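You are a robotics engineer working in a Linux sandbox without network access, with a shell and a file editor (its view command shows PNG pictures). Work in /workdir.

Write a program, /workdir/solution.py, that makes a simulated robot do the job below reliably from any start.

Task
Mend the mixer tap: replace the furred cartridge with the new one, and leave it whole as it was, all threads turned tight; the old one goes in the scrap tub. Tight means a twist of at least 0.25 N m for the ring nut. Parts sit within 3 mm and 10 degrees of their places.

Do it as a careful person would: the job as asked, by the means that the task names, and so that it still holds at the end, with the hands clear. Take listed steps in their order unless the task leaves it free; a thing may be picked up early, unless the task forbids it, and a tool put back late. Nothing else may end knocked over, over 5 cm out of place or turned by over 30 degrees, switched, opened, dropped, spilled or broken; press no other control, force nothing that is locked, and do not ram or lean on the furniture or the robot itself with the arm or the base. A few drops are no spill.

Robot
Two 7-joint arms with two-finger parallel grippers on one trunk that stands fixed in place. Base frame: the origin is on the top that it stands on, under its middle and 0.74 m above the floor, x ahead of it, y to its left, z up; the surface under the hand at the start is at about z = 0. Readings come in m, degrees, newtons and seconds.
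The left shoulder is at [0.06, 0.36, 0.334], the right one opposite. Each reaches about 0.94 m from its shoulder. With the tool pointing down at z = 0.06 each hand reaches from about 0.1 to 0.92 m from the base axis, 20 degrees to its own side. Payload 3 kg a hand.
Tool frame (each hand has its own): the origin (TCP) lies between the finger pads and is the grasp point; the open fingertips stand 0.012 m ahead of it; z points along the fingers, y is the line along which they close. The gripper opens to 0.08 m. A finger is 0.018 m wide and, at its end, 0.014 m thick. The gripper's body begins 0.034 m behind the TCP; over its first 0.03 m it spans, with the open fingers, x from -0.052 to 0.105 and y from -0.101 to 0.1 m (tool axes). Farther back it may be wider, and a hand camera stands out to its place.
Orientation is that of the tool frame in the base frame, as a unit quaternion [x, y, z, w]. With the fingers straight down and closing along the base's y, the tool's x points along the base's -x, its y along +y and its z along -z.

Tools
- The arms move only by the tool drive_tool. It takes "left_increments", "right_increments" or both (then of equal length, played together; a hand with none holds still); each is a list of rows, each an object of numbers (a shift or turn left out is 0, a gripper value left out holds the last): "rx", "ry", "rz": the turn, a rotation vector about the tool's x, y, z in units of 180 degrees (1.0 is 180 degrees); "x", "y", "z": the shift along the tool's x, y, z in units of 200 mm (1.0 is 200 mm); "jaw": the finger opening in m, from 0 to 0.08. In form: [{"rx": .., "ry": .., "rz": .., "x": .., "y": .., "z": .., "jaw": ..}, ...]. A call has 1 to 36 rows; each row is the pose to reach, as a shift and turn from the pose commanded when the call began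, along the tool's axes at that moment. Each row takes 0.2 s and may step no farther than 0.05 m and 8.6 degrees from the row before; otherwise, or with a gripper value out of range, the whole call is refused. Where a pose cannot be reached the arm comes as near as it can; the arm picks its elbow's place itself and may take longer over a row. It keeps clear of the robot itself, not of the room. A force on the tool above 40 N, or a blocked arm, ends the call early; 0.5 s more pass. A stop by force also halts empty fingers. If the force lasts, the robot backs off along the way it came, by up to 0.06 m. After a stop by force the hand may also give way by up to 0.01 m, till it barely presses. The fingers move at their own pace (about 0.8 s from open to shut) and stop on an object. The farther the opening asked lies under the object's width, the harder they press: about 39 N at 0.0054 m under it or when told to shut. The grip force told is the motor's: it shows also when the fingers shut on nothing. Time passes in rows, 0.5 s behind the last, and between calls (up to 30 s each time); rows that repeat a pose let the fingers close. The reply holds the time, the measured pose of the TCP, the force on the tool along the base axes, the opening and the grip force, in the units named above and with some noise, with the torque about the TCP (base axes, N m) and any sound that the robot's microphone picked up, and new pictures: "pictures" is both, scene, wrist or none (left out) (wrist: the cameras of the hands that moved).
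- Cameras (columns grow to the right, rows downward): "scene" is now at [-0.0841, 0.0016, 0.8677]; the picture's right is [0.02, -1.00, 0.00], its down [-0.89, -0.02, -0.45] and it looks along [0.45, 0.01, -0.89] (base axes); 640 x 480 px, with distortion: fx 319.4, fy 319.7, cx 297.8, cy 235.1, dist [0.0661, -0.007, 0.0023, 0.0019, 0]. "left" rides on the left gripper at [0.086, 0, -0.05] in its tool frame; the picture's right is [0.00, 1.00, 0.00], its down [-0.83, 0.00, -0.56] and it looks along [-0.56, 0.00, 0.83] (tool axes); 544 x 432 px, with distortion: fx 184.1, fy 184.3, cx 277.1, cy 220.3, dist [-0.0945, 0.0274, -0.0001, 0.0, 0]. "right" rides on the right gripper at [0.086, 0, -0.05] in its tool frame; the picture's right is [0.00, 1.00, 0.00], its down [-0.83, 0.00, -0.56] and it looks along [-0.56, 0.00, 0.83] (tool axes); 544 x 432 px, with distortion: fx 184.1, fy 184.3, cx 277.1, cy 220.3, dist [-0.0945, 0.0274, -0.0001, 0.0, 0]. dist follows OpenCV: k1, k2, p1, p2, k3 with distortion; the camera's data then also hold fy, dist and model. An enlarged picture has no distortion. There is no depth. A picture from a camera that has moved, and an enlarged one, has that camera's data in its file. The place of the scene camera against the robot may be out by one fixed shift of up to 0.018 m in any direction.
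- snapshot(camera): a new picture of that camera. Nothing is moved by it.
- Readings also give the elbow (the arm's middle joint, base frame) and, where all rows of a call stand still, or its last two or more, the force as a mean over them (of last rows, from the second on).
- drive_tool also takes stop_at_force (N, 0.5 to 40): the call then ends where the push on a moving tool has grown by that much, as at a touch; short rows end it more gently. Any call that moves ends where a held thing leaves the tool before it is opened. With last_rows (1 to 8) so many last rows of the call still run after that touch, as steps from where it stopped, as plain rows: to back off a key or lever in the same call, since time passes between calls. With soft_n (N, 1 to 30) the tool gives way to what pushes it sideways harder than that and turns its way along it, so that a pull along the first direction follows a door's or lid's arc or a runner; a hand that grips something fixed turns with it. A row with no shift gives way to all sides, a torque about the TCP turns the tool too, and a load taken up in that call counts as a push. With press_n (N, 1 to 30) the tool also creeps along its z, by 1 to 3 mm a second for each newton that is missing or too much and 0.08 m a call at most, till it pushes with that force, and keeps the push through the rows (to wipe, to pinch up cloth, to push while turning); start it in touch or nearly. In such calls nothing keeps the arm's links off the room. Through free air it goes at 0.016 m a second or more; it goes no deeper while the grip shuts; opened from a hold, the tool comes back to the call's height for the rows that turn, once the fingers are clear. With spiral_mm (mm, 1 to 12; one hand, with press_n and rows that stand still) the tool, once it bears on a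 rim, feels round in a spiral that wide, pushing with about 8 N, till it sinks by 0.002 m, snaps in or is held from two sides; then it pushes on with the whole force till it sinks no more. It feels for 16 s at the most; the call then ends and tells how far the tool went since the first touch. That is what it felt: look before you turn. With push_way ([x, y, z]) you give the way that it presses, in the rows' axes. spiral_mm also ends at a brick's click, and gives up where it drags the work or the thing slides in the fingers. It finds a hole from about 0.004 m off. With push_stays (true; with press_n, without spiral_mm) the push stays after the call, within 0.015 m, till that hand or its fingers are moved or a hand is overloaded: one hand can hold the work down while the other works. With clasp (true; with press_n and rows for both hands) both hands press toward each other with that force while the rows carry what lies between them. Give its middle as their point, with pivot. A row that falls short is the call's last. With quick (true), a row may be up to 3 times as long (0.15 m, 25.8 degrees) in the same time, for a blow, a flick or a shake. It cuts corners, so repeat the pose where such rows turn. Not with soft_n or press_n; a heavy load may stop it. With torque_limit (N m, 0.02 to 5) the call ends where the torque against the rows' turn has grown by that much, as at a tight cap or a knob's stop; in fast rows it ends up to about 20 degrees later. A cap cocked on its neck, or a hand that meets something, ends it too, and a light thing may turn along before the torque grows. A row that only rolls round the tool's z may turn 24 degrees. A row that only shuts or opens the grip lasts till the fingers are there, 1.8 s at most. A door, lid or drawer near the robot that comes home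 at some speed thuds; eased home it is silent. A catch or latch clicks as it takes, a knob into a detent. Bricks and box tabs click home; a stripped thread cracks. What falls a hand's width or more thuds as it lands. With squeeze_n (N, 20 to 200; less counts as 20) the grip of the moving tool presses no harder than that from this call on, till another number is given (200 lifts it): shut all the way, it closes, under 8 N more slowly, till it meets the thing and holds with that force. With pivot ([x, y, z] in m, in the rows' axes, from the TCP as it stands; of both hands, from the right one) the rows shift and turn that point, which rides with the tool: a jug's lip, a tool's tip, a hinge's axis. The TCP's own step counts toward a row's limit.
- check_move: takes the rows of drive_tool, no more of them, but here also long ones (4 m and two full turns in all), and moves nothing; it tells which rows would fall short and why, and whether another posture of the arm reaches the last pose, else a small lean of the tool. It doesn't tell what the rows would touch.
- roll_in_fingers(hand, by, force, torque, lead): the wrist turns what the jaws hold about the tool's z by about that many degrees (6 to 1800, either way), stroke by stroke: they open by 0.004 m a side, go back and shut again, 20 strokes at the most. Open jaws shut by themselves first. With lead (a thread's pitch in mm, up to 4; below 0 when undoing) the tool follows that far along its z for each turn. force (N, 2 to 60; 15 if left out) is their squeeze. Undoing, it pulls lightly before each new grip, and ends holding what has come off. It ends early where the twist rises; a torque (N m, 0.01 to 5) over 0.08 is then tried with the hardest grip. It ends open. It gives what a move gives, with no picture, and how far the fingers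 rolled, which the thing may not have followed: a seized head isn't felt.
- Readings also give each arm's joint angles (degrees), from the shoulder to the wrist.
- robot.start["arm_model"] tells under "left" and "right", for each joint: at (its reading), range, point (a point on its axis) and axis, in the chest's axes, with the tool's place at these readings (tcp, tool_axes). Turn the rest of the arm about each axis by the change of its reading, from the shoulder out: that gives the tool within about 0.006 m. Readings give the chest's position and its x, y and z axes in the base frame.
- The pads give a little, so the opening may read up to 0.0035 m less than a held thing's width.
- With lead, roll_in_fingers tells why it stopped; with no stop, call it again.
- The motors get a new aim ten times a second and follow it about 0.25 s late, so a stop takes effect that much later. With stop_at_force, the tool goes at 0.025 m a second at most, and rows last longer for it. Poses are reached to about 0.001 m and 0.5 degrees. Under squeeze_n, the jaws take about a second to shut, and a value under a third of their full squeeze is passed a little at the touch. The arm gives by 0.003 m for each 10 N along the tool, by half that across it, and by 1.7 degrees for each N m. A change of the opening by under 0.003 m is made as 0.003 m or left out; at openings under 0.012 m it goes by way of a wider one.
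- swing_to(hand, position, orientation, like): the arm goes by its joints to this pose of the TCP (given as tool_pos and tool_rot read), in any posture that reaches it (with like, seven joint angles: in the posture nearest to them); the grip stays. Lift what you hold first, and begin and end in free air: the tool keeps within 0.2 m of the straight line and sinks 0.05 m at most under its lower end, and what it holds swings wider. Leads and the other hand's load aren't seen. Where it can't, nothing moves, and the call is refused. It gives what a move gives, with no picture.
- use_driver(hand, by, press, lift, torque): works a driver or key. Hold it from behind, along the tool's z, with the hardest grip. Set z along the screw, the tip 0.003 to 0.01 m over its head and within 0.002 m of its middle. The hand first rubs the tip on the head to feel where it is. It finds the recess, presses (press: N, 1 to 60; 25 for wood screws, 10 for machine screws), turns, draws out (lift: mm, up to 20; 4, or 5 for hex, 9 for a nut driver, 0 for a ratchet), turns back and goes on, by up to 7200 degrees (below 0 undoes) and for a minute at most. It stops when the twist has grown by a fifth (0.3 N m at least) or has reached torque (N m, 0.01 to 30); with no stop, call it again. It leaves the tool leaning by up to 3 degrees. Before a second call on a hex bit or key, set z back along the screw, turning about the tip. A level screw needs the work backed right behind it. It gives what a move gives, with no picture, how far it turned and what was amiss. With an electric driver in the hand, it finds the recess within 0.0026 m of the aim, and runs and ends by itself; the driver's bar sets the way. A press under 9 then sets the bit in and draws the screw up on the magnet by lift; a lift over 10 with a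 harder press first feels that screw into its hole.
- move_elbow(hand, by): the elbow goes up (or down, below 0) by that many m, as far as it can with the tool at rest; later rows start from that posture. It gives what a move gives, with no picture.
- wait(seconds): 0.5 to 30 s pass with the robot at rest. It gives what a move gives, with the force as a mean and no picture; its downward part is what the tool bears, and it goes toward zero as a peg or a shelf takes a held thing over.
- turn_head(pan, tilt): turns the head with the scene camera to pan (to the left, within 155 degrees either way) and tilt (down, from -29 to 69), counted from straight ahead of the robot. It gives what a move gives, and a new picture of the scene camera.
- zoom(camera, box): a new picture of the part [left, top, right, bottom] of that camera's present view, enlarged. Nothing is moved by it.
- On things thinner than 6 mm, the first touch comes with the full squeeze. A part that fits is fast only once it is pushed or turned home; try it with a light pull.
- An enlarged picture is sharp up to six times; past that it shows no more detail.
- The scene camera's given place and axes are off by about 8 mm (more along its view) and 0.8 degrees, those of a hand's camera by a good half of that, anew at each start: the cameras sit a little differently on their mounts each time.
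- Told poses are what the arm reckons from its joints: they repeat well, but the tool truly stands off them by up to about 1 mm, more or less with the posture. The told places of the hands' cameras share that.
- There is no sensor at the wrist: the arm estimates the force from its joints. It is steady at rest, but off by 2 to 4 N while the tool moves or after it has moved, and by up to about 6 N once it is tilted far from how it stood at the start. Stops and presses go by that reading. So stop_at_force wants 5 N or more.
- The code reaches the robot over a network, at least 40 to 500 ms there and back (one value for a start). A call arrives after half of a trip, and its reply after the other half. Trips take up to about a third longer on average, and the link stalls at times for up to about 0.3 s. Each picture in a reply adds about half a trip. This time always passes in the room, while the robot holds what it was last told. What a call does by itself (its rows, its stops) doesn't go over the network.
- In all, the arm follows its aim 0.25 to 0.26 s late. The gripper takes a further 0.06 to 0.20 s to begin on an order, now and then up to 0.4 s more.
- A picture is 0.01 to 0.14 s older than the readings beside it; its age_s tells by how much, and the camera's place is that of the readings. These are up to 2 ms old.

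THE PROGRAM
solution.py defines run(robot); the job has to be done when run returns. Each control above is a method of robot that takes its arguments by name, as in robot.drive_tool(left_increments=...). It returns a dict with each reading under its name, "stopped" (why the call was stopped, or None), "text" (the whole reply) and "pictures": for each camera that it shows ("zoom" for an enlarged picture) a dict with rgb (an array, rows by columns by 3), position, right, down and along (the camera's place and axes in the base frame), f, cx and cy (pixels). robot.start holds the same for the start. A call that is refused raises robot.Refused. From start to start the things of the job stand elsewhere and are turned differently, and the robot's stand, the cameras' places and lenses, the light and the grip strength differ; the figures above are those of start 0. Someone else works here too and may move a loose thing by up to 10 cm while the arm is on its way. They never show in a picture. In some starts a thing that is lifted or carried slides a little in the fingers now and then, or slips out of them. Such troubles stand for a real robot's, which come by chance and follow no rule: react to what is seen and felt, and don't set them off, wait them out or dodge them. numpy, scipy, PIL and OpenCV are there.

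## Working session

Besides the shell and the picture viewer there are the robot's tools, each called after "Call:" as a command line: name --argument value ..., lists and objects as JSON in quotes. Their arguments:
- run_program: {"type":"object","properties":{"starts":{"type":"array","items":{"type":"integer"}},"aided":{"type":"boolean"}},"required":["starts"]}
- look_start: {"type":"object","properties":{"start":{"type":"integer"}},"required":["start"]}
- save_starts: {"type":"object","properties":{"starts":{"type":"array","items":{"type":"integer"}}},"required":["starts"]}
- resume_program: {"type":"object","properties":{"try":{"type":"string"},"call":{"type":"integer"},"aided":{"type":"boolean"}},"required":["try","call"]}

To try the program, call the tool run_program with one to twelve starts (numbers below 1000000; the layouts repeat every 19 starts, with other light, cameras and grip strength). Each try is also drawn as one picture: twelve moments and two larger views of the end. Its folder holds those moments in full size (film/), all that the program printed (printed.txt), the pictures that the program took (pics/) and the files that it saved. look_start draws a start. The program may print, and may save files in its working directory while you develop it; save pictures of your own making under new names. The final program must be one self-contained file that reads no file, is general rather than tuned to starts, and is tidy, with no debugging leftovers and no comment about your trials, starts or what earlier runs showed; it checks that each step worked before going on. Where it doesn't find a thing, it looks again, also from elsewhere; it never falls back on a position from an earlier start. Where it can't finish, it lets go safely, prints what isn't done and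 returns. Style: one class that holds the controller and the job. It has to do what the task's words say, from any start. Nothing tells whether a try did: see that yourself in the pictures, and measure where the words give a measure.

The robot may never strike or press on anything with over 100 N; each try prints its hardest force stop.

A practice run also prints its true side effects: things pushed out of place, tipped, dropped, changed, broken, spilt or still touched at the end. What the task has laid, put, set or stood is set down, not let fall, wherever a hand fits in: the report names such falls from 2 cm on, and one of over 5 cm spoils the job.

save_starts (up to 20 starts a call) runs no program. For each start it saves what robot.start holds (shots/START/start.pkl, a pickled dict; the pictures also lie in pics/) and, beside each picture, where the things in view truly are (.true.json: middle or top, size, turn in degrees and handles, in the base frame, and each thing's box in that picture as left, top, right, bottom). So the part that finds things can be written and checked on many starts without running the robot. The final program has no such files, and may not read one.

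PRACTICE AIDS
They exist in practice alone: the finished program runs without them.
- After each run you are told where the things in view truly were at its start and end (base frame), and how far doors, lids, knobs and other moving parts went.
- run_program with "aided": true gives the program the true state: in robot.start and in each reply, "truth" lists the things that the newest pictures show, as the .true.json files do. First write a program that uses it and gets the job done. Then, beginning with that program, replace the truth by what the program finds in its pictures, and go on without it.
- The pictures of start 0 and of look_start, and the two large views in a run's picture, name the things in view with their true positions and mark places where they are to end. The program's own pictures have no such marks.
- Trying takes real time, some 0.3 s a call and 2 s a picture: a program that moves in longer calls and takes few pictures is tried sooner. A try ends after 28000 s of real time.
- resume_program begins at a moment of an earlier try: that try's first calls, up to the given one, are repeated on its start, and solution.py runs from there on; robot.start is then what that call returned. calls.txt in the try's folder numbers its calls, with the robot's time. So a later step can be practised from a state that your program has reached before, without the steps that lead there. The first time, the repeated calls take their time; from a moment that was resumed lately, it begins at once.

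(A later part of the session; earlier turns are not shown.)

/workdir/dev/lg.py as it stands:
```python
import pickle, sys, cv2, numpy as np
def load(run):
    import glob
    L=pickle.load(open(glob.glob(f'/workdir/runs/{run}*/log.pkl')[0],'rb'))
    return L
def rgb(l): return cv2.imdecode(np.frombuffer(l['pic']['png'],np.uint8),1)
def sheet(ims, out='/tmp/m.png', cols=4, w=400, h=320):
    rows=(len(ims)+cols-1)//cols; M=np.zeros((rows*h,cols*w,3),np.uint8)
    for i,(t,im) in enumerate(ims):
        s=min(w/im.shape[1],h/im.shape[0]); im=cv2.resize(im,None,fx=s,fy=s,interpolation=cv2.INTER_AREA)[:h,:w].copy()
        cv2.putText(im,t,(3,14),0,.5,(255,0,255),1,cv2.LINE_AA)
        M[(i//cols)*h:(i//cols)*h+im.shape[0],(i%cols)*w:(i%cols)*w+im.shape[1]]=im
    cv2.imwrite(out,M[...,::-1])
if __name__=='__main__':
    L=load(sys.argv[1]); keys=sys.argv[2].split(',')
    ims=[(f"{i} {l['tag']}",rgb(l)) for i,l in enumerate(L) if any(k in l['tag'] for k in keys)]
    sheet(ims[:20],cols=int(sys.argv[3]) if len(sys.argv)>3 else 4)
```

```bash
cd /workdir; sed -n 860,1250p src/tap.py
```

```text
        odd = ndimage.gaussian_filter(odd * (0.15 + seen[SHAPES[name][0][0]]), size)
        peaks = (odd == ndimage.maximum_filter(odd, 9)) & (odd > 0.06)
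        points = points[peaks] - [0, 0, 0.008]
        likely = odd[peaks] / (1 + (np.linalg.norm(points[:, :2] - self.lost[name][:2], axis=1) / 0.25) ** 2)
        return points[np.argsort(-likely)[:4]]

    def possible(self, name, place):
        """Whether a part can be at a place: it is neither sunk in the table nor one of the leaflet's drawings."""
        x, y, _ = within(self.where['leaflet'], centre_of(name, place))
        return apply(place, outline(name))[:, 2].min() > -0.005 and (x < -0.094 or abs(y) > 0.21)

    def accept(self, name, fit, least):
        """Notes a lost part's place if the fit is good enough; tells whether it is."""
        if fit[0] > least and self.possible(name, fit[1]):
            self.where[name] = fit[1]
            del self.lost[name]
        return name in self.where

    def inspect(self, name, point, expected=None):
        """Looks closely at a point and notes the part's place if it lies there; returns the pictures that show it."""
        if not self.look_down(point, point[2] + PARTS[name]['height'] + 0.13):
            return []
        middle, half = point + [0, 0, 0.012], 0.1 if name == 'handle' else PARTS[name]['height'] / 2 + 0.04
        pictures = [self.close(middle, half)]
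        fit = (0, None) if expected is None else by_mark(pictures, name, refine(pictures, name, expected, LEVEL))
        if self.accept(name, fit, SURE):
            return pictures
        if identify(pictures, name, point, 0.018)[0] > FAINT:
            if self.look_aslant(middle):
                pictures.append(self.close(middle, half))
            if self.accept(name, propped(pictures, name, point), GOOD):
                return pictures
        return pictures if self.accept(name, fit, FAIR) else []

    def find(self, name):
        """Finds a loose part: where it was, from one outlook after the other, or caught on the tap."""
        if name in self.where:
            place = self.where[name]
            self.lose(name)
            pictures = self.inspect(name, self.under(name, place), place)
            if pictures:
                return pictures
        last = within(self.where['tap'], self.lost[name])
        if last[2] > 0.1 and np.hypot(*last[:2]) < 0.05 and self.find_on_tap(name):
            return []
        for regions in self.hiding_places(name):
            for place in self.sift(name, regions, FAINT):
                pictures = self.inspect(name, self.under(name, place))
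                if pictures:
                    return pictures
        for point in apply(self.where['tap'], [(0, 0, 0.16), (0, -0.05, 0.055), (0, 0.05, 0.055)]):
            if self.look_down(point, 0.3):
                pictures = [self.close(point, 0.07)]
                if self.look_aslant(point + [0, 0, 0.03]):
                    pictures.append(self.close(point, 0.07))
                if self.accept(name, tumbled(pictures, name, point), 0.6):
                    return pictures
        raise RuntimeError(f'the {name} is nowhere to be seen')

    def find_lost(self):
        """Finds all parts that have been dropped or moved, so that the hand can keep clear of them."""
        while self.lost and not self.held:
            self.find(next(iter(self.lost)))

    def hiding_places(self, name):
        """Goes from one outlook to the next, and last to the tub; yields the regions in view where the part may be."""
        last = self.lost[name][:2]
        outlooks = sorted(OUTLOOKS, key=lambda outlook: np.linalg.norm(outlook - last))
        for outlook, height in [(last, 0.33)] + [(outlook, 0.4) for outlook in outlooks]:
            if self.look_down(outlook, height, (20, 30, 0)):
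                yield [(point, 0.06 if name == 'handle' else 0.03) for point in self.suspects(self.watch(), name)]
        floor = self.where['tub'][:3, 3] + [0, 0, 0.004]
        if self.look_down(floor, 0.22):
            yield [(floor, 0.048)]

    def sift(self, name, regions, least):
        """Enlarges each region (point, reach); returns the places at which the part may lie, best first."""
        fits = []
        for point, reach in regions:
            picture = self.close(point + [0, 0, 0.01], reach + PARTS[name]['height'] / 2 + 0.02)
            score, place = identify([picture], name, point, reach)
            if score > least and self.possible(name, place):
                fits.append((score, place))
                if score > SURE:
                    break
        return [place for _, place in sorted(fits, key=lambda fit: -fit[0])]

    def under(self, name, place):
        """The point on which a part at a place rests: on a level top, or up on the tap."""
        centre, lowest = centre_of(name, place), apply(place, outline(name))[:, 2].min()
        return np.r_[centre[:2], lowest if lowest > 0.08 else self.support(centre)]

    def find_on_tap(self, name):
        """Looks at the tap from two sides and notes the part's place if it rests there, seated or not."""
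        seat, pictures = self.seat(name), []
        height = max(PARTS[name]['seat'] + PARTS[name]['height'], 0.174) + 0.05
        for yaw in sorted((0, 90), key=lambda yaw: abs(yaw - self.at[3])):
            self.travel(np.r_[seat[:2, 3], height, yaw_of(seat) + yaw, 0], 0.08)
            pictures.append(self.close_up(name, seat, 0.025))
        fit = refine(pictures, name, seat, FREE[[0, 1, 2, 5]])
        places = [seat @ frame(yaw=yaw) for yaw in range(0, PARTS[name]['period'] or 1, 10)]
        shifts = grid(span(0.009, 0.003), span(0.009, 0.003), np.arange(0, 0.05, 0.003))
        if self.accept(name, best_of([search(pictures, name, places, shifts, FREE, 8)], fit), GOOD):
            self.on_tap.append(name)
        return name in self.on_tap

    def look(self, name, earlier=()):
        """Measures a part anew from where the hand is; tells whether it lies about where it was."""
        place = self.where[name]
        pictures = [self.close_up(name, place)]
        shifts = grid(span(0.009, 0.003), span(0.009, 0.003), [0])
        score, seen = best_of([search(pictures, name, [place], shifts, LEVEL, 3)], refine(pictures, name, place, LEVEL))
        if earlier and score > FAINT:
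            joint = refine([*pictures, *earlier], name, seen, FREE[[0, 1, 2, 5]])
            score, seen = joint if joint[0] > min(score, GOOD) else (score, seen)
        if score > FAIR:
            self.where[name] = seen
        else:
            self.lose(name)
        return score > FAIR

    def see_grasp(self, reach):
        """The score and place in the tool frame of the held part, sought within reach of where it was last seen."""
        name, tool = self.held, self.tool()
        place = tool @ self.grasp_seen
        pictures = [self.close_up(name, place)]
        x, y, z = tool[:3, :3].T
        freedoms = [(*x, 0, 0, 0), (*y, 0, 0, 0), (*z, 0, 0, 0), (0, 0, 0, *y)]
        spins = [0]
        if PARTS[name]['period'] == 360:
            freedoms, spins = freedoms + [(0, 0, 0, *place[:3, 2])], span(1600 * reach, 10)
        places = [turned(name, place, pitch * y) @ frame(yaw=spin) for pitch in span(2000 * reach, 8) for spin in spins]
        shifts = grid(span(reach, 0.003), span(reach, 0.003)) @ [x, z]
        freedoms = np.array(freedoms)
        score, place = best_of([search(pictures, name, places, shifts, freedoms)], refine(pictures, name, place, freedoms))
        return score, np.linalg.inv(tool) @ place

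    def check_grasp(self):
        """Follows the held part if it has slid in the fingers; returns by how far, or None if it does not show."""
        score, seen = self.see_grasp(0.012)
        if score < FAIR:
            return None
        camera = dict(camera=self.mount, focal=0.1, middle=0, dist=None)
        before, after = (project(camera, apply(grasp, outline(self.held))) for grasp in (self.grasp_seen, seen))
        slid = np.linalg.norm(after - before, axis=1).mean()
        if slid < 0.0005:
            return 0
        centre = centre_of(self.held, seen)
        sight, across = centre - self.mount[:3, 3], centre[0] - centre_of(self.held, self.grasp_seen)[0]
        if abs(across) < 0.004:  # one picture tells depth poorly, and things slide along the fingers
            seen = frame(-sight * across / sight[0]) @ seen
        self.grasp, self.grasp_seen = seen @ np.linalg.inv(self.grasp_seen) @ self.grasp, seen
        return slid

    # ---- taking and setting down

    def seat(self, name):
        return self.where['tap'] @ frame((0, 0, PARTS[name]['seat']))

    def opening(self, name):
        return min(0.08, PARTS[name]['width'] + 0.024)

    def hover(self, name, place, pose):
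        """The pose over a grasp at which the fingers are clear of the part."""
        top = apply(place, outline(name))[:, 2].max()
        return raised(pose, max(top - pose[2], 0) + 0.04)

    def grasp_pose(self, name, place, turn, lean):
        """The pose for taking a part, turned from across its axis, with the fingertips just clear of what it rests on."""
        tilt = tilt_of(place)
        yaw = np.degrees(np.arctan2(place[1, 2], place[0, 2])) if 8 < tilt < 172 else yaw_of(place)
        by_ends = abs(np.sin(np.radians(tilt)) * np.sin(np.radians(turn))) > 0.72
        level = PARTS[name]['height'] / 2 if by_ends else PARTS[name]['grip' if tilt < 40 else 'waist']
        hand = tool_frame([*apply(place, (0, 0, level)), yaw + turn, lean])
        lowest = apply(place, outline(name))[:, 2].min()
        return raised(pose_of(hand), max(0, lowest + 0.001 - apply(hand, FINGERTIPS)[:, 2].min()))

    def grasps(self, name, ignored=()):
        """The ways to take a part, as (cost, turn, lean, opening), the best first."""
        place, options = self.where[name], []
        tilt = tilt_of(place)
        turns = range(-180, 180, 90 if name == 'adapter' and not 8 < tilt < 172 else 15)
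        if name == 'handle' and tilt > 172:
            turns = [90, -90]
        skip = [*ignored, *(self.on_tap + ['tap'] if name in self.on_tap else [name])]
        for turn, lean in grid(turns, (0, 15, 30, 45) if tilt <= 8 else (-30, -15, 0, 15, 30, 45)):
            pose = self.grasp_pose(name, place, turn, lean)
            if not at_ease(pose):
                continue
            grasp = np.linalg.inv(tool_frame(pose)) @ place
            x, y, z = apply(grasp, model(name)[1][:, 0]).T
            breadth = 2 * abs(y[(abs(x) < 0.011) & (z < 0.0125)]).max(initial=0)
            askew = abs(wrap(np.degrees(np.arccos(np.clip(grasp[1, 2], -1, 1))), 90))
            failed = sum(np.linalg.norm((pose - other) * [1, 1, 1, 0.001, 0.001]) < 0.012 for other in self.tried)
            squared, width = squeezed(name, grasp)
            cost = abs(turn) / 3 * (tilt <= 8) + 2 * abs(lean) + askew ** 2 / 2 + 500 * failed
            cost += 5000 * max(0, breadth - width - 0.004) + landing(name, squared)[3]
            for opening, extra in ((min(breadth + 0.024, 0.08), 0), (breadth + 0.008, 40)) if breadth < 0.072 else ():
                gap = self.gap(pose, opening, skip)
                if gap > 0:
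                    options.append((cost + extra + 2000 * max(0, 0.025 - gap) + 1e5 * max(0, 0.006 - gap), turn, lean, opening))
        return sorted(options)

    def in_the_way(self, name, options):
        """The loose part, if any, that can be moved and bars a much better grasp of a part than the options."""
        def least(choices):
            return choices[0][0] if choices else np.inf

        for other in PARTS if least(options) > 400 else ():
            loose = other != name and other in self.where and other not in self.on_tap
            if loose and least(self.grasps(name, [other])) + 350 < least(options) and least(self.grasps(other)) < 400:
                return other
        return None

    def drags(self, name):
        """The ways to draw a part toward free room with a fingertip on it, as (cost, pose, shift, opening), the best first."""
        points = apply(self.where[name], outline(name))
        touch = np.r_[centre_of(name, self.where[name])[:2], points[:, 2].max()]
        options = []
        for heading, length in grid(range(0, 360, 30), (0.03, 0.06)):
            shift = apply(frame(yaw=heading), (length, 0, 0))
            beside, over = self.spacing(points + np.linspace(0, 1, 7)[:, None, None] * shift, [name])
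            room = np.maximum(beside, over + 0.002).min((0, 2))
            if room.min() < min(room[0], 0.004) - 0.001 or room[-1] < room[0] + 0.01 or not self.on_table(touch + shift):
                continue
            for yaw, lean, side in grid(range(0, 360, 30), (0, 15, 30, 45), (-1, 0, 1)):
                tip = apply(tool_frame([0, 0, 0, yaw, lean]), (-0.009 * (lean > 0), 0.047 * side, 0.012))
                pose, opening = pose_of(tool_frame([*touch - tip, yaw, lean])), 0.08 * abs(side)
                gap = at_ease(pose) and min(self.gap(pose + np.r_[part * shift, 0, 0], opening, [name]) for part in (0, 0.5, 1))
                if gap > 0.004:
                    options.append((lean / 3000 + opening / 8 - room[-1] - 3 * min(gap, 0.02), pose, shift, opening))
        return sorted(options, key=lambda option: option[0])

    def drag(self, name):
        """Draws a part out of a corner with a fingertip; tells whether there was a way to."""
        for _, pose, shift, opening in self.drags(name)[:60:3]:
            way = self.route(raised(pose, 0.04), [pose, pose + np.r_[shift, 0, 0]])
            if way:
                self.follow(way, opening)
                self.settle()
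                self.drive(raised(pose, -0.006), step=0.002, stop_at_force=7)
                self.lose(name)
                self.lost[name] += shift
                self.drive(self.at + np.r_[shift, 0, 0], step=0.004, stop_at_force=15)
                self.resync()
                self.drive(raised(self.at, 0.04), step=0.01)
                return True
        return False

    def plan_grasp(self, name, options, serves):
        """The best of the options that is in reach, with the way to it, or None; if any, one that serves for what comes next."""
        place = self.where[name]
        for choosy in (True, False):
            for cost, turn, lean, opening in options:
                pose = self.grasp_pose(name, place, turn, lean)
                grasp = np.linalg.inv(tool_frame(pose)) @ place
                if not choosy or cost < options[0][0] + 300 and serves(name, grasp) is not None:
                    way = self.route(self.hover(name, place, pose), [pose])
                    if way:
                        self.tried.append(pose)
                        return turn, lean, opening, way
        return None

    def get_at(self, name, serves):
        """Finds a part and plans its grasp; where it lies too tight, moves it or what is in the way. Returns pictures and plan."""
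        for _ in range(3):
            pictures = [] if name in self.on_tap else self.find(name)
            options = self.grasps(name)
            other = self.in_the_way(name, options)
            if other:
                self.pick(other)
                self.park()
                self.find_lost()
                continue
            plan = self.plan_grasp(name, [option for option in options if option[0] < 900], serves)
            if plan is None and name not in self.on_tap and self.drag(name):
                continue
            plan = plan or self.plan_grasp(name, options, serves)
            if plan:
                return pictures, plan
            break
        raise RuntimeError(f'the fingers cannot get at the {name}')

    def pick(self, name, serves=lambda name, grasp: True):
        """Takes a part and lifts it clear, off the tap as well."""
        pictures, (turn, lean, opening, way) = self.get_at(name, serves)
        self.follow(way, opening)
        if not self.look(name, pictures):
            raise RuntimeError(f'the {name} is no longer where it was')
        place = self.where[name]
        if name in self.on_tap and np.linalg.norm(within(self.seat(name), place[:3, 3])) < 0.002:
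            place = self.seat(name)
        pose = self.grasp_pose(name, place, turn, lean)
        self.drive(np.r_[pose[:2], self.at[2], pose[3:]])
        self.settle()
        if self.drive(pose, step=0.005, stop_at_force=10) and not self.descend(raised(pose, 0.003), -0.002, 10, 0.002):
            raise RuntimeError(f'the fingers met something over the {name}')
        self.settle()
        self.held_width = self.jaws(0, 1)
        grasp, width = squeezed(name, np.linalg.inv(self.tool()) @ place)
        if abs(self.held_width - width) > 0.003:
            raise RuntimeError(f'the fingers did not close on the {name}')
        if name == 'nut' and name in self.on_tap:
            self.unscrew()
        self.held, self.grasp, self.grasp_seen, self.taken_at, self.tried = name, grasp, grasp, pose[:2], []
        del self.where[name]
        if name in self.on_tap:
            self.on_tap.remove(name)
        score, seen = self.see_grasp(0)
        if score > GOOD:
            self.grasp_seen = seen
        self.drive(raised(self.at, 0.012), step=0.003)
        self.rise()

    def rise(self):
        """Lifts the hand straight up till it and its load are over all that is near."""
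        points = self.hand_points(self.at, self.now['right_gripper_width'], laden=True)
        beside, over = self.spacing(points)
        lift = max(np.where(beside < 0.005, 0.015 - over, 0).max(), 0.03 - points[:, 2].min())
        if lift > 0.001:
            self.drive(raised(self.at, min(lift, 0.12)), step=0.01)

    def release(self):
        """Opens the fingers as far as there is room and lifts them clear."""
        name, self.held = self.held, None
        place = self.tool() @ self.grasp
        roomy = self.gap(self.at, self.opening(name), self.on_tap + ['tap'] * (name in self.on_tap)) > 0.003
        self.jaws(self.opening(name) if roomy else PARTS[name]['width'] + 0.008, 1)
        self.where[name] = place
        self.drive(self.hover(name, place, self.at), step=0.012, rest=1)

    def free_spots(self):
        """Poses for setting the held part down on bare table, near the tap and well clear of all else, best first."""
        name, tap = self.held, self.where['tap']
        lean, height, lacking, _ = landing(name, self.grasp)
        standing = not lacking and abs(lean) < 35
        clear = ndimage.distance_transform_edt(self.bare) * CELL + 0.008
        reach = np.linalg.norm(CELLS[..., :2] - SHOULDER, axis=-1)
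        usable = (self.table_top() > 0.07) & (clear > 0.03) & (abs(reach - 0.51) < 0.21) & (self.support(CELLS) == 0)
        usable &= (np.linalg.norm(CELLS[..., :2], axis=-1) > 0.2) & (np.linalg.norm(CELLS[..., :2] - LEFT_SHOULDER, axis=-1) > 0.29)
        points = CELLS[::3, ::3][usable[::3, ::3]]
        trips = tap[:3, 3] + np.linspace(0.2, 1, 9)[:, None, None] * (points - tap[:3, 3])
        crossing = self.spacing(trips, ['tap', *self.on_tap])[0].min((0, 1)) < 0.045
        options, wanted = [], 0.05 if standing and PARTS[name] is not CARTRIDGE else 0.14
        for turn in (0, 30, -30, 60, -60, 90, 120, 150, 180):
            yaw = turn + (yaw_of(tap) - yaw_of(tool_frame([0, 0, 0, 0, lean]) @ self.grasp) if standing else 0)
            edge = points[:, None] + apply(tool_frame([0, 0, 0, yaw, lean]) @ self.grasp, outline(name))
            cells = np.moveaxis((edge - CELLS[0, 0])[..., :2] / CELL, -1, 0)
            room = np.minimum(self.spacing(edge)[0].min(0), ndimage.map_coordinates(clear, cells, order=1)).min(1)
            costs = np.linalg.norm(points - tap[:3, 3], axis=1) + 10 * (wanted - room).clip(0) + 0.1 * crossing + abs(turn) / 1500
            options += [(cost, *point[:2], yaw) for cost, point in zip(costs[room > 0.015], points[room > 0.015])]
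        offered = [self.taken_at] * 2
        for _, x, y, yaw in sorted(options):
            if (np.linalg.norm(np.array(offered) - (x, y), axis=1) < 0.04).sum() < 2:
                pose = pose_of(tool_frame([x, y, height, yaw, lean]))
                upright = np.r_[x, y, PARTS[name]['grip'], pose[3], 0]
                margins = [(self.opening(name), [], 0.007), (0.08, ['tub'] + COVERS, 0.025), (0.08, ['tub', 'tap', *PARTS], 0.06)]
                if all(at_ease(hand) and self.gap(hand, jaw, skip) > least for hand in (pose, upright) for jaw, skip, least in margins):
                    offered.append((x, y))
                    yield pose

    def tub_poses(self, name, grasp):
        """Poses for laying a part in the tub, with their best first."""
        lean, height, _, _ = landing(name, grasp)
        tub = self.where['tub']
        for x, y in sorted(grid(span(0.02, 0.02), span(0.02, 0.02)), key=np.linalg.norm):
            for turn in (0, 30, -30, 60, -60, 90, 120, 150):
                hand = tool_frame([0, 0, height + 0.004, bearing(tub[:3, 3]) + turn, lean])
                hand[:2, 3] = (apply(tub, (x, y, 0)) - centre_of(name, hand @ grasp))[:2]
                pose = pose_of(hand)
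                inside = abs(within(tub, apply(hand @ grasp, outline(name)))[:, :2]).max() < 0.048
                if inside and at_ease(pose) and self.gap(pose, self.opening(name), [name]) > 0.008:
                    yield pose

    def tub_pose(self, name, grasp):
        return next(self.tub_poses(name, grasp), None)

    def set_down(self, poses):
        """Carries the held part to the best of the poses in reach, lowers it till it bears and lets go; tells whether it could."""
        name = self.held
        for tolerance in (0.001, 0.001, 0.002, 0.004):
            self.look_round()
            pose, way = next(((pose, way) for pose, _ in zip(poses(), range(40))
                              if (way := self.route(raised(pose, 0.045), [pose, raised(pose, 0.11)]))), (None, None))
            if way is None:
                break
            self.follow(way)
            tub = self.where['tub'][:3, 3]
            slid = self.check_grasp()
            if name == 'old cartridge':
                self.watch()
```

```bash
cd /workdir; sed -n 1250,1700p src/tap.py; cat src/dev.py; cat src/drop.py; cat dev/mk.py
```

```text
                self.watch()
            if (slid or 0) > tolerance or np.linalg.norm(self.where['tub'][:3, 3] - tub) > 0.012:
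                continue
            self.drive(raised(pose, 0.006), step=0.005, stop_at_force=12)
            if self.descend(pose, 0.025 if slid is None else 0.004 + slid, 7, 0.001):
                self.release()
                return True
            self.rise()
        return False

    def look_round(self):
        """Watches, and takes up the new cartridge's place again if it was moved, as it is tall enough to be hit."""
        picture = self.watch()
        if 'new cartridge' in self.lost:
            points = self.suspects(picture, 'new cartridge')[:2]
            for place in self.sift('new cartridge', [(point, 0.03) for point in points], FAIR)[:1]:
                self.where['new cartridge'] = place
                del self.lost['new cartridge']

    def park(self):
        """Sets the held part on the table and looks where it has come to rest."""
        name = self.held
        if not self.set_down(self.free_spots):
            raise RuntimeError(f'there is no place to set the {name} down')
        place = self.where[name]
        if tilt_of(place) < 3:
            self.where[name] = frame(self.under(name, place), yaw_of(place))
            self.look(name)
        else:
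            self.lose(name)
            self.inspect(name, self.under(name, place))

    # ---- the ring nut

    def nut_pose(self, height, turn):
        """The pose for turning the nut, with the hand's yaw counted from its bearing."""
        axis = self.where['tap'][:3, 3]
        return np.r_[axis[:2], height, bearing(axis) + turn, 0]

    def regrip(self, pose):
        self.jaws(0.062)
        self.drive(pose)
        self.raise_elbow()
        if abs(self.jaws(0, 1) - PARTS['nut']['width']) > 0.003:
            raise RuntimeError('the fingers did not close on the nut')

    def unscrew(self):
        """Turns the nut back, stroke by stroke, till a light pull lifts it."""
        height = self.at[2]
        for _ in range(16):
            self.regrip(self.nut_pose(height, -20))
            height = min(height + 0.0015 * 135 / 360, PARTS['nut']['seat'] + 0.021)
            self.drive(self.nut_pose(height, 115))
            if not self.drive(self.nut_pose(height + 0.006, 115), step=0.002, stop_at_force=8):
                return
            self.drive(self.nut_pose(height, 115))
        raise RuntimeError('the nut does not come off')

    def screw(self):
        """Turns the nut on till it has borne well over the twist that counts as tight in two strokes running."""
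        lowest = PARTS['nut']['seat'] + PARTS['nut']['grip'] - 0.0005
        height, was_tight = lowest + 0.0045, False
        for _ in range(22):
            self.regrip(self.nut_pose(height, 115))
            height = max(height - 0.0015 * 135 / 360, lowest)
            tight = self.drive(self.nut_pose(height - 0.001, -20), turn=6, torque_limit=0.3) and self.tighten() > 0.33
            if tight and was_tight:
                return
            was_tight = tight
        raise RuntimeError('the nut does not turn tight')

    def tighten(self):
        """Turns on in small steps; returns the twist that the nut bore, which goes as the fingers open."""
        twists = []
        while len(twists) < 16 and max(twists, default=0) < 0.65:
            self.drive(self.at - [0, 0, 0, 2, 0], rest=2)
            twists.append(self.now['right_moment'][2])
        self.jaws(0.062, 2)
        return np.mean(sorted(twists)[-2:]) - self.now['right_moment'][2]

    # ---- fitting

    def seat_pose(self, name, grasp):
        """The pose that puts a part, so held, on its seat; None if the grasp does not serve for that."""
        x, _, z = grasp[:3, 3]
        if tilt_of(grasp) < 175 or abs(x) > 0.005 or not -0.004 < z - PARTS[name]['grip'] < 0.005:
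            return None
        for yaw in sorted(range(-180, 180, PARTS[name]['period'] or 30), key=abs) if PARTS[name]['period'] < 360 else [0]:
            pose = pose_of(self.seat(name) @ frame(yaw=yaw) @ np.linalg.inv(grasp))
            if at_ease(pose) and self.gap(pose, self.opening(name), ['tap', name, *self.on_tap]) > 0.02:
                return pose
        return None

    def press(self, height):
        """Pushes straight down, firmly enough to send a push fit home at that height of the tool, and eases off."""
        if not self.drive(raised(self.at, height - self.at[2] - 0.021), step=0.001, stop_at_force=30):
            self.drive(raised(self.at, self.tool()[2, 3] - self.at[2]), step=0.005)

    def push_home(self, name):
        """Presses on a part's top with the fingertips, which stand astride its hole."""
        place, top = self.where[name], PARTS[name]['height'] + 0.012
        pose = np.r_[place[:2, 3], place[2, 3] + top, self.at[3], 0]
        self.drive(raised(pose, 0.03), rest=1, jaw={'dome': 0.034, 'ring': 0.014}.get(name, 0.002))
        self.settle()
        self.drive(raised(pose, 0.002), step=0.005, stop_at_force=12)
        self.press(PARTS[name]['seat'] + top)
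        self.drive(raised(pose, 0.03), step=0.01)

    def insert(self):
        """Brings the held part over the tap, lowers it onto its seat and presses it home; tells whether it could."""
        name = self.held
        top = max([0.135] + [PARTS[below]['seat'] + PARTS[below]['height'] for below in self.on_tap])
        over = top - PARTS[name]['seat']
        self.look_round()
        for _ in range(3):
            pose = self.seat_pose(name, self.grasp)
            way = pose is not None and self.route(raised(pose, over + 0.012), [pose])
            if not way:
                return False
            self.follow(way)
            slid = self.check_grasp()
            if not slid:
                break
        if slid != 0:
            return False
        self.drive(raised(pose, over + 0.004), step=0.005)
        self.settle()
        self.snapped = False
        if not self.lower_onto(pose):
            self.drive(self.at, rest=8, press_n=12, spiral_mm=3)
            self.drive(raised(self.at, 0.006), rest=1)
            self.resync()
            if not self.lower_onto(np.r_[self.at[:2], pose[2:]]):
                raise RuntimeError(f'the {name} does not go onto its seat')
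        self.on_tap.append(name)
        return True

    def lower_onto(self, pose):
        """Lowers the held part toward its seat and presses it on; tells whether it went far enough to be let go."""
        name = self.held
        if not self.descend(pose, PARTS[name]['proud'], 10, 0.002):
            return False
        if name != 'nut' and (name != 'ring' or self.tool()[2, 3] > pose[2] + 0.001):
            self.press(pose[2])
        return name == 'nut' or self.tool()[2, 3] < pose[2] + 0.006

    def seated(self, name):
        """Whether the part just put on the tap sits as it should. One that is proud or has not snapped gets a push."""
        for pushed in (False, True):
            self.lose(name)
            if not self.find_on_tap(name):
                return False
            error, period = np.linalg.inv(self.seat(name)) @ self.where[name], PARTS[name]['period']
            turn = wrap(yaw_of(error), period) if period else 0
            if np.hypot(*error[:2, 3]) > 0.0025 or max(abs(turn), tilt_of(error)) > 9:
                return False
            home = abs(error[2, 3]) < 0.0013
            if pushed or name == 'nut' or home and (self.snapped or name not in ('dome', 'handle')):
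                return home
            self.push_home(name)

    # ---- the steps; each tells whether it is done

    def survey(self):
        """Finds the leaflet, the tub and the tap with the scene camera, the arms out of its view."""
        self.park_left()
        self.drive(np.r_[self.at[:2], max(self.at[2], 0.4), self.at[3:]], [0.5, -0.45, 0.42, 0, 0], jaw=0.08)
        regions = {'leaflet': ((0.6, 0, 0), 0.75), 'tub': ((0.33, 0, 0), 0.7), 'tap': ((0.35, 0, 0), 0.55)}
        for pan in (None, 15, -15, 0):
            reply = self.ask('snapshot', camera='scene') if pan is None else self.ask('turn_head', pan=pan, tilt=60)
            picture = as_picture(reply['pictures']['scene'])
            picture['table'] = table_colour(picture)
            for name, (centre, least) in regions.items():
                score, place = spot(picture, name, centre, (0.25, 0.42))
                if score > least:
                    self.where[name] = place
            if all(name in self.where for name in regions):
                self.where.update({name: self.seat(name) for name in self.on_tap})
                self.place_wall()
                return True
        raise RuntimeError('not in view: ' + ', '.join(name for name in regions if name not in self.where))

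    def calibrate(self):
        """Measures the handle from several sides, which gives both the tap's place and the hand camera's mount."""
        marks = np.array([(-0.04, 0, 0.031), (-0.02, 0, 0.031), (0.02, 0, 0.031), (0, 0.02, 0.031), (0, -0.02, 0.031)])
        views = []

        def unpack(values):
            return MOUNT @ nudge(values[:3], values[3:6]), frame([*values[6:8], PARTS['handle']['seat']], values[8])

        def misfit(values):
            mount, handle = unpack(values)
            errors = [(project(dict(picture, camera=picture['tool'] @ mount), apply(handle, marks)) - pixels).ravel()
                      / scale_at(picture, handle) for picture, pixels in views]
            return np.concatenate(errors + [values[:3] / 30, values[3:6] / 50]) * 1000

        if not any(self.look_down(outlook, 0.4, (20, 30, 0)) for outlook in OUTLOOKS[1::-1]):
            raise RuntimeError('the hand cannot get over the table')
        self.wide()
        for ahead, height, yaw in ((0, 0.28, 0), (0, 0.22, 0), (0.06, 0.23, 0), (0, 0.22, 90), (0.06, 0.23, 90), (0, 0.22, 180), (0, 0.27, 180)):
            handle = self.seat('handle')
            goal = pose_of(tool_frame([*apply(handle @ frame(yaw=yaw), (ahead, 0, 0))[:2], height, yaw_of(handle) + yaw, 0]))
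            way = self.gap(goal, 0.08, self.on_tap) > 0.02 and self.route(goal)
            if not way:
                continue
            self.follow(way)
            reach = 0.021 if views else 0.045
            picture = self.close(apply(handle, (-0.01, 0, 0.031)), reach + 0.025)
            places = [handle @ frame(yaw=turn) for turn in span(0 if views else 15, 5)]
            score, seen = search([picture], 'handle', places, grid(span(reach, 0.003), span(reach, 0.003), span(0.012, 0.012)), FREE[[0, 1, 2, 5]])
            if score < GOOD:
                continue
            views.append((picture, project(picture, apply(seen, marks))))
            fit = least_squares(misfit, np.r_[np.zeros(6), seen[:2, 3], yaw_of(seen)], loss='soft_l1', f_scale=0.3, x_scale='jac')
            self.mount, handle = unpack(fit.x)
            shift = frame(np.r_[handle[:2, 3] - self.where['tap'][:2, 3], 0])
            self.where.update(leaflet=shift @ self.where['leaflet'], tub=shift @ self.where['tub'])
            self.where['tap'] = frame([*handle[:2, 3], 0], yaw_of(handle))
            self.where.update({name: self.seat(name) for name in self.on_tap})
        return len(views) >= 5 and fit.fun.std() < 0.7

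    def take_stock(self):
        """Maps the bare table and finds the new cartridge."""
        self.lost['new cartridge'] = self.where['tap'][:3, 3]
        for outlook in OUTLOOKS[3::-1]:
            if self.look_down(outlook, 0.4, (20, 30, 0)):
                self.look_round()
        self.find_lost()
        return True

    def take_off(self, name):
        if not self.held and not self.stands(name):
            self.pick(name)
        if self.held:
            self.park()
        return self.stands(name)

    def stands(self, name):
        return name in self.where and tilt_of(self.where[name]) < 4 and abs(self.where[name][2, 3]) < 0.002

    def scrap(self, name):
        if self.held not in (None, name):
            self.park()
            return False
        if not self.held and not self.in_tub(name):
            self.pick(name, self.tub_pose)
        if self.held and self.set_down(lambda: self.tub_poses(name, self.grasp)):
            self.watch()
            if name in self.where:
                self.look(name)
        elif self.held:
            self.park()
        return self.in_tub(name)

    def in_tub(self, name):
        return name in self.where and (within(self.where['tub'], apply(self.where[name], outline(name)))[:, :2] ** 2).max() < 0.062 ** 2

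    def put_on(self, name):
        if not self.held:
            self.pick(name, self.seat_pose)
            if self.insert():
                if name == 'nut':
                    self.held, self.where[name] = None, self.seat(name) @ frame((0, 0, 0.0045))
                    self.screw()
                    self.rise()
                else:
                    self.release()
                return self.seated(name)
        self.park()
        return False

    def withdraw(self):
        self.drive(raised(self.at, 0.06), jaw=0.08)
        return True

    # ---- the whole

    def recover(self):
        """Gets the hand into free air after a step has failed."""
        self.resync()
        if not self.held:
            self.jaws(min(0.08, self.now['right_gripper_width'] + 0.014), 1)
        way, self.way_back = self.way_back, []
        self.drive(*way)
        self.rise()

    def persist(self, step, *arguments):
        """Repeats a step till it is done, from whatever state the last attempt has left."""
        failures, trouble = 0, RuntimeError('it did not come right')
        for _ in range(16):
            try:
                if failures:
                    self.recover()
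                self.find_lost()
                if step(*arguments):
                    return
            except RuntimeError as error:
                print(f'Trying again: {error}.')
                failures, trouble = failures + 1, error
                if failures == 8:
                    break
        raise trouble

    def let_go(self):
        """Sets down what the hand holds, on a free spot or else right where it is, and lifts the hand clear."""
        try:
            self.recover()
            if self.held:
                self.set_down(self.free_spots)
        except RuntimeError:
            self.resync()
        try:
            if self.held:
                self.descend(np.r_[self.at[:2], 0.012, self.at[3:]], 0.002, 7, 0.003)
                self.release()
            self.withdraw()
        except RuntimeError as error:
            print(f'The hand may not be clear: {error}.')

    def mend(self):
        steps = [('survey the table', self.survey), ('measure the tap', self.calibrate), ('find the new cartridge', self.take_stock)]
        steps += [(f'take off the {name}', self.take_off, name) for name in reversed(COVERS)]
        steps += [('scrap the old cartridge', self.scrap, 'old cartridge')]
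        steps += [(f'fit the {name}', self.put_on, name) for name in ['new cartridge'] + COVERS]
        steps += [('leave the old cartridge in the tub', self.scrap, 'old cartridge'), ('draw the hand clear', self.withdraw)]
        for index, (label, *step) in enumerate(steps):
            try:
                self.persist(*step)
            except RuntimeError as error:
                self.let_go()
                print(f'Could not {label}: {error}. Not done: {", ".join(later[0] for later in steps[index:])}.')
                return
        print('The tap is whole again with the new cartridge in it, and the old one is in the tub.')


def run(robot):
    TapMender(robot).mend()

import pickle, time, traceback, builtins
LOG=open('log.txt','w')
def print(*a,**k): builtins.print(*a,file=LOG,flush=True)
np.set_printoptions(precision=4, suppress=True, linewidth=200)
NAMES = {'new cartridge':'new cartridge','furred cartridge':'old cartridge','ring nut':'nut','dome cover':'dome','hot stop ring':'ring','stem adapter':'adapter','mixer handle':'handle','scrap tub':'tub','leaflet':'leaflet'}
OFF = {'handle':(-.0365,0,.018),'new cartridge':(-.0013,0,.0395),'old cartridge':(-.0013,0,.0395)}
LAST=[None]; CAP=2000
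def _wrapfit(f):
    def g(*a,**k):
        r=f(*a,**k); LAST[0]=r[0]; return r
    return g
best_of=_wrapfit(best_of); refine=_wrapfit(refine); by_mark=_wrapfit(by_mark); IDS=[]; propped=_wrapfit(propped)
_identify=identify
def identify(*a):
    r=_identify(*a); IDS.append(r[0]); return r
class Dev(TapMender):
    def __init__(self, robot):
        self.truth={}; self.log=[]; self.t=0; self.calls=0; self.seen=[]; self.tag=[]; self.ms=[]
        super().__init__(robot); self.note(robot.start)
    def say(self,*a): print('%6.1f #%d'%(self.t,self.calls),*a,flush=True)
    def note(self, r):
        self.t=r.get('time_s',self.t)
        if r.get('truth'):
            self.seen=[NAMES[t['name']] for t in r['truth']]
            for t in r['truth']: self.truth[NAMES[t['name']]]=t
        elif r.get('pictures'): self.seen=[]
    def ask(self, control, **kw):
        self.calls+=1
        if self.t>CAP: raise Exception('time cap')
        r=super().ask(control, **kw); self.note(r); self.ms.append(self.now['right_moment'][2])
        j=self.now['right_joint angles']; fl=abs(j[0])>100 or abs(j[2])>100
        if fl!=self.flipped: self.flipped=fl; self.say('  POSTURE',fl,control,j,self.tag)
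        for k in ('leaflet','tub'):
            t=self.truth.get(k)
            if t and r.get('truth') and 'centre' in t:
                c=(tuple(t['centre']),t['yaw'])
                if self.fixed.setdefault(k,c)!=c: self.say('  SHIFTED',k,self.fixed[k],c); self.fixed[k]=c
        extra=[x for x in r["text"].split("\n") if not x.startswith(("right joints allow","left joints allow",'left_','right_','chest','head pan','time_s','every row','hardest press','stops so far'))]
        if extra and control not in ('zoom','snapshot','move_elbow','wait'):
            s=' | '.join(e.replace("; the commanded pose now lies on the row's line, as far along as the tool got",'').replace('the force on the tool changed by as much as was asked','force').replace('(right hand)','')[:200] for e in extra)
            if 'unscrew' not in self.tag: self.say('     ',control,s,'z',self.now['right_tool_pos'][2],'F',self.now['right_wrist_force'],'w',self.now['right_gripper_width'])
        return r
    def keep(self,p):
        d={k:p[k] for k in ('camera','focal','middle','dist','table','tool','tap')}
        d.update(png=cv2.imencode('.png',p['rgb'])[1].tobytes(),tag='/'.join(self.tag),t=self.t,call=self.calls,truth={k:self.truth[k] for k in self.seen},where={k:v.copy() for k,v in self.where.items()},held=self.held,grasp=self.grasp,lost=dict(self.lost),on_tap=list(self.on_tap),bare=np.packbits(self.bare))
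        self.log.append(d); return p
    def wide(self): return self.keep(super().wide())
    def close(self,*a): return self.keep(super().close(*a))
    def err(self,name,P):
        s='q %.2f at %s yaw %.1f tilt %.1f'%(LAST[0] or 0,P[:3,3],yaw_of(P),tilt_of(P))
        if name in self.seen:
            t=self.truth[name]; c=apply(P,OFF.get(name,(0,0,PARTS[name]['height']/2)))
            s+=' | err %s yaw %.0f tilt %.0f'%(((c-t['centre'])*1000).round(1),wrap(yaw_of(P)-t['yaw']-90),t['tilt'])
        return s
    def look(self,name,*a):
        ok=super().look(name,*a); self.say('  look',name,self.err(name,self.where[name]) if ok else 'NOT SEEN q %.2f'%LAST[0]); return ok
    def inspect(self,name,point,*a,**k):
        IDS.clear(); r=super().inspect(name,point,*a,**k); self.say('  inspect',name,point,np.round(IDS,2),self.err(name,self.where[name]) if r else 'NOT SEEN q %.2f %s'%(LAST[0] or 0,self.truth.get(name))); return r
    def sift(self,name,regions,least):
        self.ids=[]; IDS.clear(); r=super().sift(name,regions,least); self.say('  sift',name,[p[:2].round(3).tolist() for p,_ in regions],np.round(IDS,2),'->',[(p[:3,3].round(3).tolist(),round(tilt_of(p))) for p in r]); return r
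    def lose(self,name):
        if 'seated' not in self.tag: self.say('  LOSE',name,self.tag)
        super().lose(name)
    def find_on_tap(self,name):
        r=super().find_on_tap(name); self.say('  on tap?',name,self.err(name,self.where[name]) if r else 'NOT SEEN q %.2f %s'%(LAST[0],self.truth.get(name))); return r
    def see_grasp(self,reach):
        q,G=super().see_grasp(reach); s='q %.2f seen-grasp %s pitch %.1f'%(q,((G-self.grasp)[:3,3]*1000).round(1),180-tilt_of(G))
        if self.held in self.seen: s+=' '+self.err(self.held,self.tool()@self.grasp).split('|')[1]
        self.say('  hold',self.held,s); return q,G
    def check_grasp(self):
        g=self.grasp; r=super().check_grasp()
        if r is None: self.say('  GRASP UNSEEN')
        if r: self.say('  SLID %.1f'%(r*1000),((self.grasp-g)[:3,3]*1000).round(1),np.degrees(Rotation.from_matrix(self.grasp[:3,:3]@g[:3,:3].T).as_rotvec()).round(1))
        return r
    def plan_grasp(self,name,o,s):
        self.say('  options',name,len(o),np.round(o[:3],3).tolist()); r=super().plan_grasp(name,o,s); self.say('  grasp',name,np.array(r[:3]),r[3][-1]); return r
    def in_the_way(self,name,o):
        r=super().in_the_way(name,o)
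        if r: self.say('  IN THE WAY',r,'of',name)
        return r
    def descend(self,pose,*a):
        r=super().descend(pose,*a); self.say('  descend',r,'over %.1f'%((self.tool()[2,3]-pose[2])*1000),'side',((self.tool()[:2,3]-pose[:2])*1000).round(1),pose); self.goal=pose; return r
    def press(self,h):
        z=self.tool()[2,3]; super().press(h); self.say('  pressed by %.1f of %.1f'%((z-self.tool()[2,3])*1000,(z-h)*1000),self.now['right_wrist_force'])
    def push_home(self,n): self.say('  PUSH HOME',n,self.snapped); super().push_home(n)
    def tighten(self):
        y=self.at[3]; g=self.now['right_grasp_force']; self.ms=[]; r=super().tighten(); self.say('  tighten by %.0f twist %.2f'%(y-self.at[3],r),self.ms,'grip',g); return r
    def seated(self,name):
        r=super().seated(name); self.say('  SEATED' if r else '  NOT SEATED',name,((self.where[name]-self.seat(name))[:3,3]*1000).round(1) if name in self.where else ''); return r
    def calibrate(self):
        r=super().calibrate(); d=np.linalg.inv(MOUNT)@self.mount
        self.say('  tap',self.where['tap'][:3,3],'yaw %.2f'%yaw_of(self.where['tap']),'mount',(d[:3,3]*1000).round(1),np.degrees(Rotation.from_matrix(d[:3,:3]).as_rotvec()).round(2),'leaflet',self.where['leaflet'][:2,3],round(yaw_of(self.where['leaflet'])),'tub',self.where['tub'][:2,3],r); return r
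    def persist(self,step,*a):
        self.say('STEP',step.__name__,*a); self.states.append(dict(call=self.calls,step=(step.__name__,*a),state=pickle.dumps({k:getattr(self,k) for k in STATE})))
        super().persist(step,*a)
    states=[]; flipped=False; fixed={}
STATE=('mount','table','bare','where','lost','on_tap','held','grasp','grasp_seen','at','aim','taken_at','held_width','tried','way_back')
def _tagged(n):
    f=getattr(Dev,n)
    def g(self,*a,**k):
        self.tag.append(n)
        try: return f(self,*a,**k)
        finally: self.tag.pop()
    g.__name__=n; setattr(Dev,n,g)
for _n in ('look','inspect','sift','see_grasp','watch','find_on_tap','unscrew','screw','pick','park','insert','seated','calibrate','set_down'): _tagged(_n)
def finish(a,t):
    pickle.dump(a.log,open('log.pkl','wb')); pickle.dump(a.states,open('states.pkl','wb')); print('real %.0f s cpu %.0f s'%(time.time()-t,time.process_time())); builtins.print(open('log.txt').read().split('\n')[-3][:200])
def run(robot):
    a=Dev(robot); t=time.time()
    try: a.mend()
    except Exception: print(traceback.format_exc())
    finally: finish(a,t)
CAP=3200
class Dropper(Dev):
    plan=None
    def follow(self,way,jaw=None):
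        if self.plan is None:
            self.rng=np.random.default_rng(int(abs(self.robot.start['right_tool_pos'][0])*1e4)+SEED)
            allp=[(n,'set_down') for n in ['old cartridge']+COVERS]+[(n,'insert') for n in ['new cartridge']+COVERS]
            self.plan=[allp[i] for i in self.rng.choice(len(allp),2,replace=False)]; print('PLAN',self.plan)
        key=next(((self.held,t) for t in self.tag if (self.held,t) in self.plan),None)
        if key:
            self.plan.remove(key)
            k=int(len(way)*self.rng.uniform(.1,.8))
            self.drive(*way[:k+1])
            p=self.at.copy(); lean=self.rng.choice([0,12,-12,20]); q=raised(p,.012)+[0,0,0,0,lean]
            if lean and self.gap(q,.08)>.01 and self.reaches([q]): self.drive(q)
            nxt=between(self.at,way[k+1:],.03,8)[:3] or [self.at]
            held=self.held; self.held=None; self.drive(*nxt,jaw=.08); self.jaws(0,1); self.held=held
            self.say('  DROPPED',key,self.at)
            self.feel_hold({'text':''})
        super().follow(way,jaw)
SEED=1
def run(robot):
    a=Dropper(robot); t=time.time()
    try: a.mend()
    except Exception: print(traceback.format_exc())
    finally: finish(a,t)
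"""mk.py [overlay.py] [run step_index]  -> solution.py = tap + dev + (state) + overlay"""
import sys,pickle,base64,zlib
src=open('src/tap.py').read()+open('src/dev.py').read()
args=sys.argv[1:]
ov=[a for a in args if a.endswith('.py')]; args=[a for a in args if not a.endswith('.py')]
if args:
    S=pickle.load(open('runs/%s/states.pkl'%args[0],'rb'))
    if len(args)==1:
        for i,s in enumerate(S): print(i,s['call'],s['step'])
        sys.exit()
    s=S[int(args[1])]; print('resume at call',s['call'],s['step'])
    src+='\nimport base64,zlib\nSAVED=pickle.loads(zlib.decompress(base64.b64decode(%r)))\nSAVED_STEP=%r\nSAVED_CALL=%d\n'%(base64.b64encode(zlib.compress(s['state'])).decode(),s['step'],s['call'])
    src+='''
def restored(robot,cls=None,exact=True):
    a=(cls or Dev)(robot)
    for k,v in SAVED.items():
        if exact or k not in ('at','aim'): setattr(a,k,v)
    a.calls=SAVED_CALL; a.wide(); return a
def run(robot):
    a=restored(robot); t=time.time(); go=[False]; P=a.persist
    def persist(step,*args):
        go[0]|=(step.__name__,*args)==SAVED_STEP
        if go[0]: P(step,*args)
    a.persist=persist
    try: a.mend()
    except Exception: print(traceback.format_exc())
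    finally: finish(a,t)
'''
for o in ov: src+='\n'+open(o).read()
open('solution.py','w').write(src)
```

```bash
cd /workdir; cat dev/q.py; cat dev/f5.py; cat dev/g1.py; cat dev/ev.sh dev/sh.sh; ls runs | tail -30; df -h /workdir | tail -1
```

```text
import sys,pickle,glob
sys.path.insert(0,'/workdir/dev')
exec(open('/workdir/src/tap.py').read())
from lg import sheet
np.set_printoptions(precision=4, suppress=True, linewidth=200)
OFF = {'handle':(-.0365,0,.018),'new cartridge':(-.0013,0,.0395),'old cartridge':(-.0013,0,.0395)}
def load(run): return pickle.load(open(glob.glob(f'/workdir/runs/{run}/log.pkl' if 'start' in run else f'/workdir/runs/{run}*/log.pkl')[0],'rb'))
def pic(l): return dict({k:l[k] for k in ('camera','focal','middle','dist','table','tool')},tap=l['where']['tap'],rgb=cv2.imdecode(np.frombuffer(l['png'],np.uint8),1))
def true(l,name):
    t=l['truth'][name]
    return frame(t['centre'], t['yaw']+90)@frame(-np.array(OFF.get(name,(0,0,PARTS[name]['height']/2))))
def draw(p,name,place,col=(0,255,0),im=None):
    im=p['rgb'].copy() if im is None else im
    for u in contours(p,name,place)[1]: cv2.circle(im,tuple(int(x) for x in (u*16).round()),16,col,-1,cv2.LINE_AA,4)
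    return im
if __name__=='__main__':
    L=load(sys.argv[1]); a,b=int(sys.argv[2]),int(sys.argv[3]); ims=[]
    for l in L:
        if a<=l['call']<=b:
            p=pic(l); im=p['rgb'].copy()
            if len(sys.argv)>4:
                for n,P in l['where'].items():
                    if n in PARTS and n in sys.argv[4]: draw(p,n,P,im=im)
                if l['held'] and l['grasp'] is not None: draw(p,l['held'],l['tool']@l['grasp'],(255,255,0),im)
            ims.append(('#%d %s'%(l['call'],l['tag']),im))
    n=len(ims); print(n,'pictures'); 
    if n<=4: sheet(ims,cols=2,w=640,h=510)
    elif n<=9: sheet(ims,cols=3,w=500,h=400)
    else: sheet(ims[:20])
import sys,time; sys.path.insert(0,'/workdir/dev')
from f1 import *
out={}
for i,s in enumerate(S):
    name=s['name']; c=np.array(s['truth']['centre']); point=np.r_[c[:2],support(s['close'][0],c)]
    pictures=views(s)
    f=identify(pictures,name,point,.045 if name=='handle' else .018)
    f=propped(pictures,name,f)
    ok=abs(tilt_of(f[1])-s['truth']['tilt'])<8 and np.linalg.norm(cen(name,f[1])-c)<.004
    print(i,name,len(pictures),s['truth']['tilt'],'q %.2f tilt %.0f'%(f[0],tilt_of(f[1])),'' if ok and f[0]>GOOD else 'BAD',flush=True)
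    if ok: out[i]=f[1]
pickle.dump(out,open('/tmp/fits.pkl','wb'))
import sys,time; sys.path.insert(0,'/workdir/dev')
from f1 import *
F=pickle.load(open('/tmp/fits.pkl','rb'))
def mender(i):
    s=S[i]; l=s['close'][0]; name=s['name']
    m=TapMender.__new__(TapMender); m.held=None; m.on_tap=[n for n in l['on_tap'] if n!='nut' or name!='old cartridge']; m.tried=[]
    m.where={k:v for k,v in l['where'].items() if k in FIXTURES or k in m.on_tap or (k=='new cartridge')}; m.where[name]=F[i]
    return m,name
if __name__=='__main__':
  for i in F:
    m,name=mender(i); t=time.time(); G=m.grasps(name); t=time.time()-t; P=F[i]; o=m.in_the_way(name,G)
    if o: G=m.grasps(name,[o])
    def d(g):
        pose=m.grasp_pose(name,P,*g[1:3]); gr=squeezed(name,np.linalg.inv(tool_frame(pose))@P)[0]; L=landing(name,gr)
        return 'cost %.0f turn %d lean %d op %.0f yaw %.0f gap %.0f land %.0f tilt %.0f'%(g[0],g[1],g[2],g[3]*1000,pose[3]-bearing(pose),m.gap(pose,g[3],[name,o])*1000,L[0],tilt_of(tool_frame([0,0,0,0,L[0]])@gr))
    print(i,name,'tilt %d'%tilt_of(P),centre_of(name,P).round(2),len(G),d(G[0]) if G else 'NONE','MOVE '+o if o else '','%.1fs'%t)
#!/bin/bash
# ev.sh RUN : events of each start
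for d in /workdir/runs/$1_*; do echo "== $(basename $d) $(grep -a STEP $d/log.txt | tail -1 | cut -c1-12)"; grep -ah "UNSEEN\|IN THE WAY\|Trying\|SLID\|DROPPED\|NOT SEATED\|PUSH HOME\|left the tool\|Could not\|Error\|SHIFTED\|POSTURE\|time cap" $d/log.txt | cut -c1-${2:-130}; done
#!/bin/bash
# sh.sh run [pattern-from]  : log with check_move lines squeezed
python3 - "$@" <<'PY'
import sys,re,glob
t=open(glob.glob('/workdir/runs/%s/log.txt'%sys.argv[1])[0]).read().split('\n')
go=len(sys.argv)<3; n=0; last=''; out=[]
for l in t:
    if not go and re.search(sys.argv[2],l): go=True
    if not go or l.startswith('....'): continue
    if 'check_move' in l:
        n+=1; last=re.sub(r'right hand would fall short: |another posture.*','',l); continue
    if n: out.append('   [%d x] %s'%(n,last[:150])); n=0
    out.append(l[:190])
print('\n'.join(out[:int(sys.argv[3]) if len(sys.argv)>3 else 400]))
PY
037_start14
037_start15
037_start17
037_start3
037_start5
037_start6
038_start101
038_start102
038_start103
038_start104
038_start105
038_start106
038_start107
038_start108
039_start200
039_start201
039_start202
039_start203
040_start210
040_start211
040_start212
040_start213
040_start214
040_start215
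040_start216
040_start217
040_start218
040_start219
040_start220
040_start221
/dev/vda        252G  6.3G   75G   8% /
```

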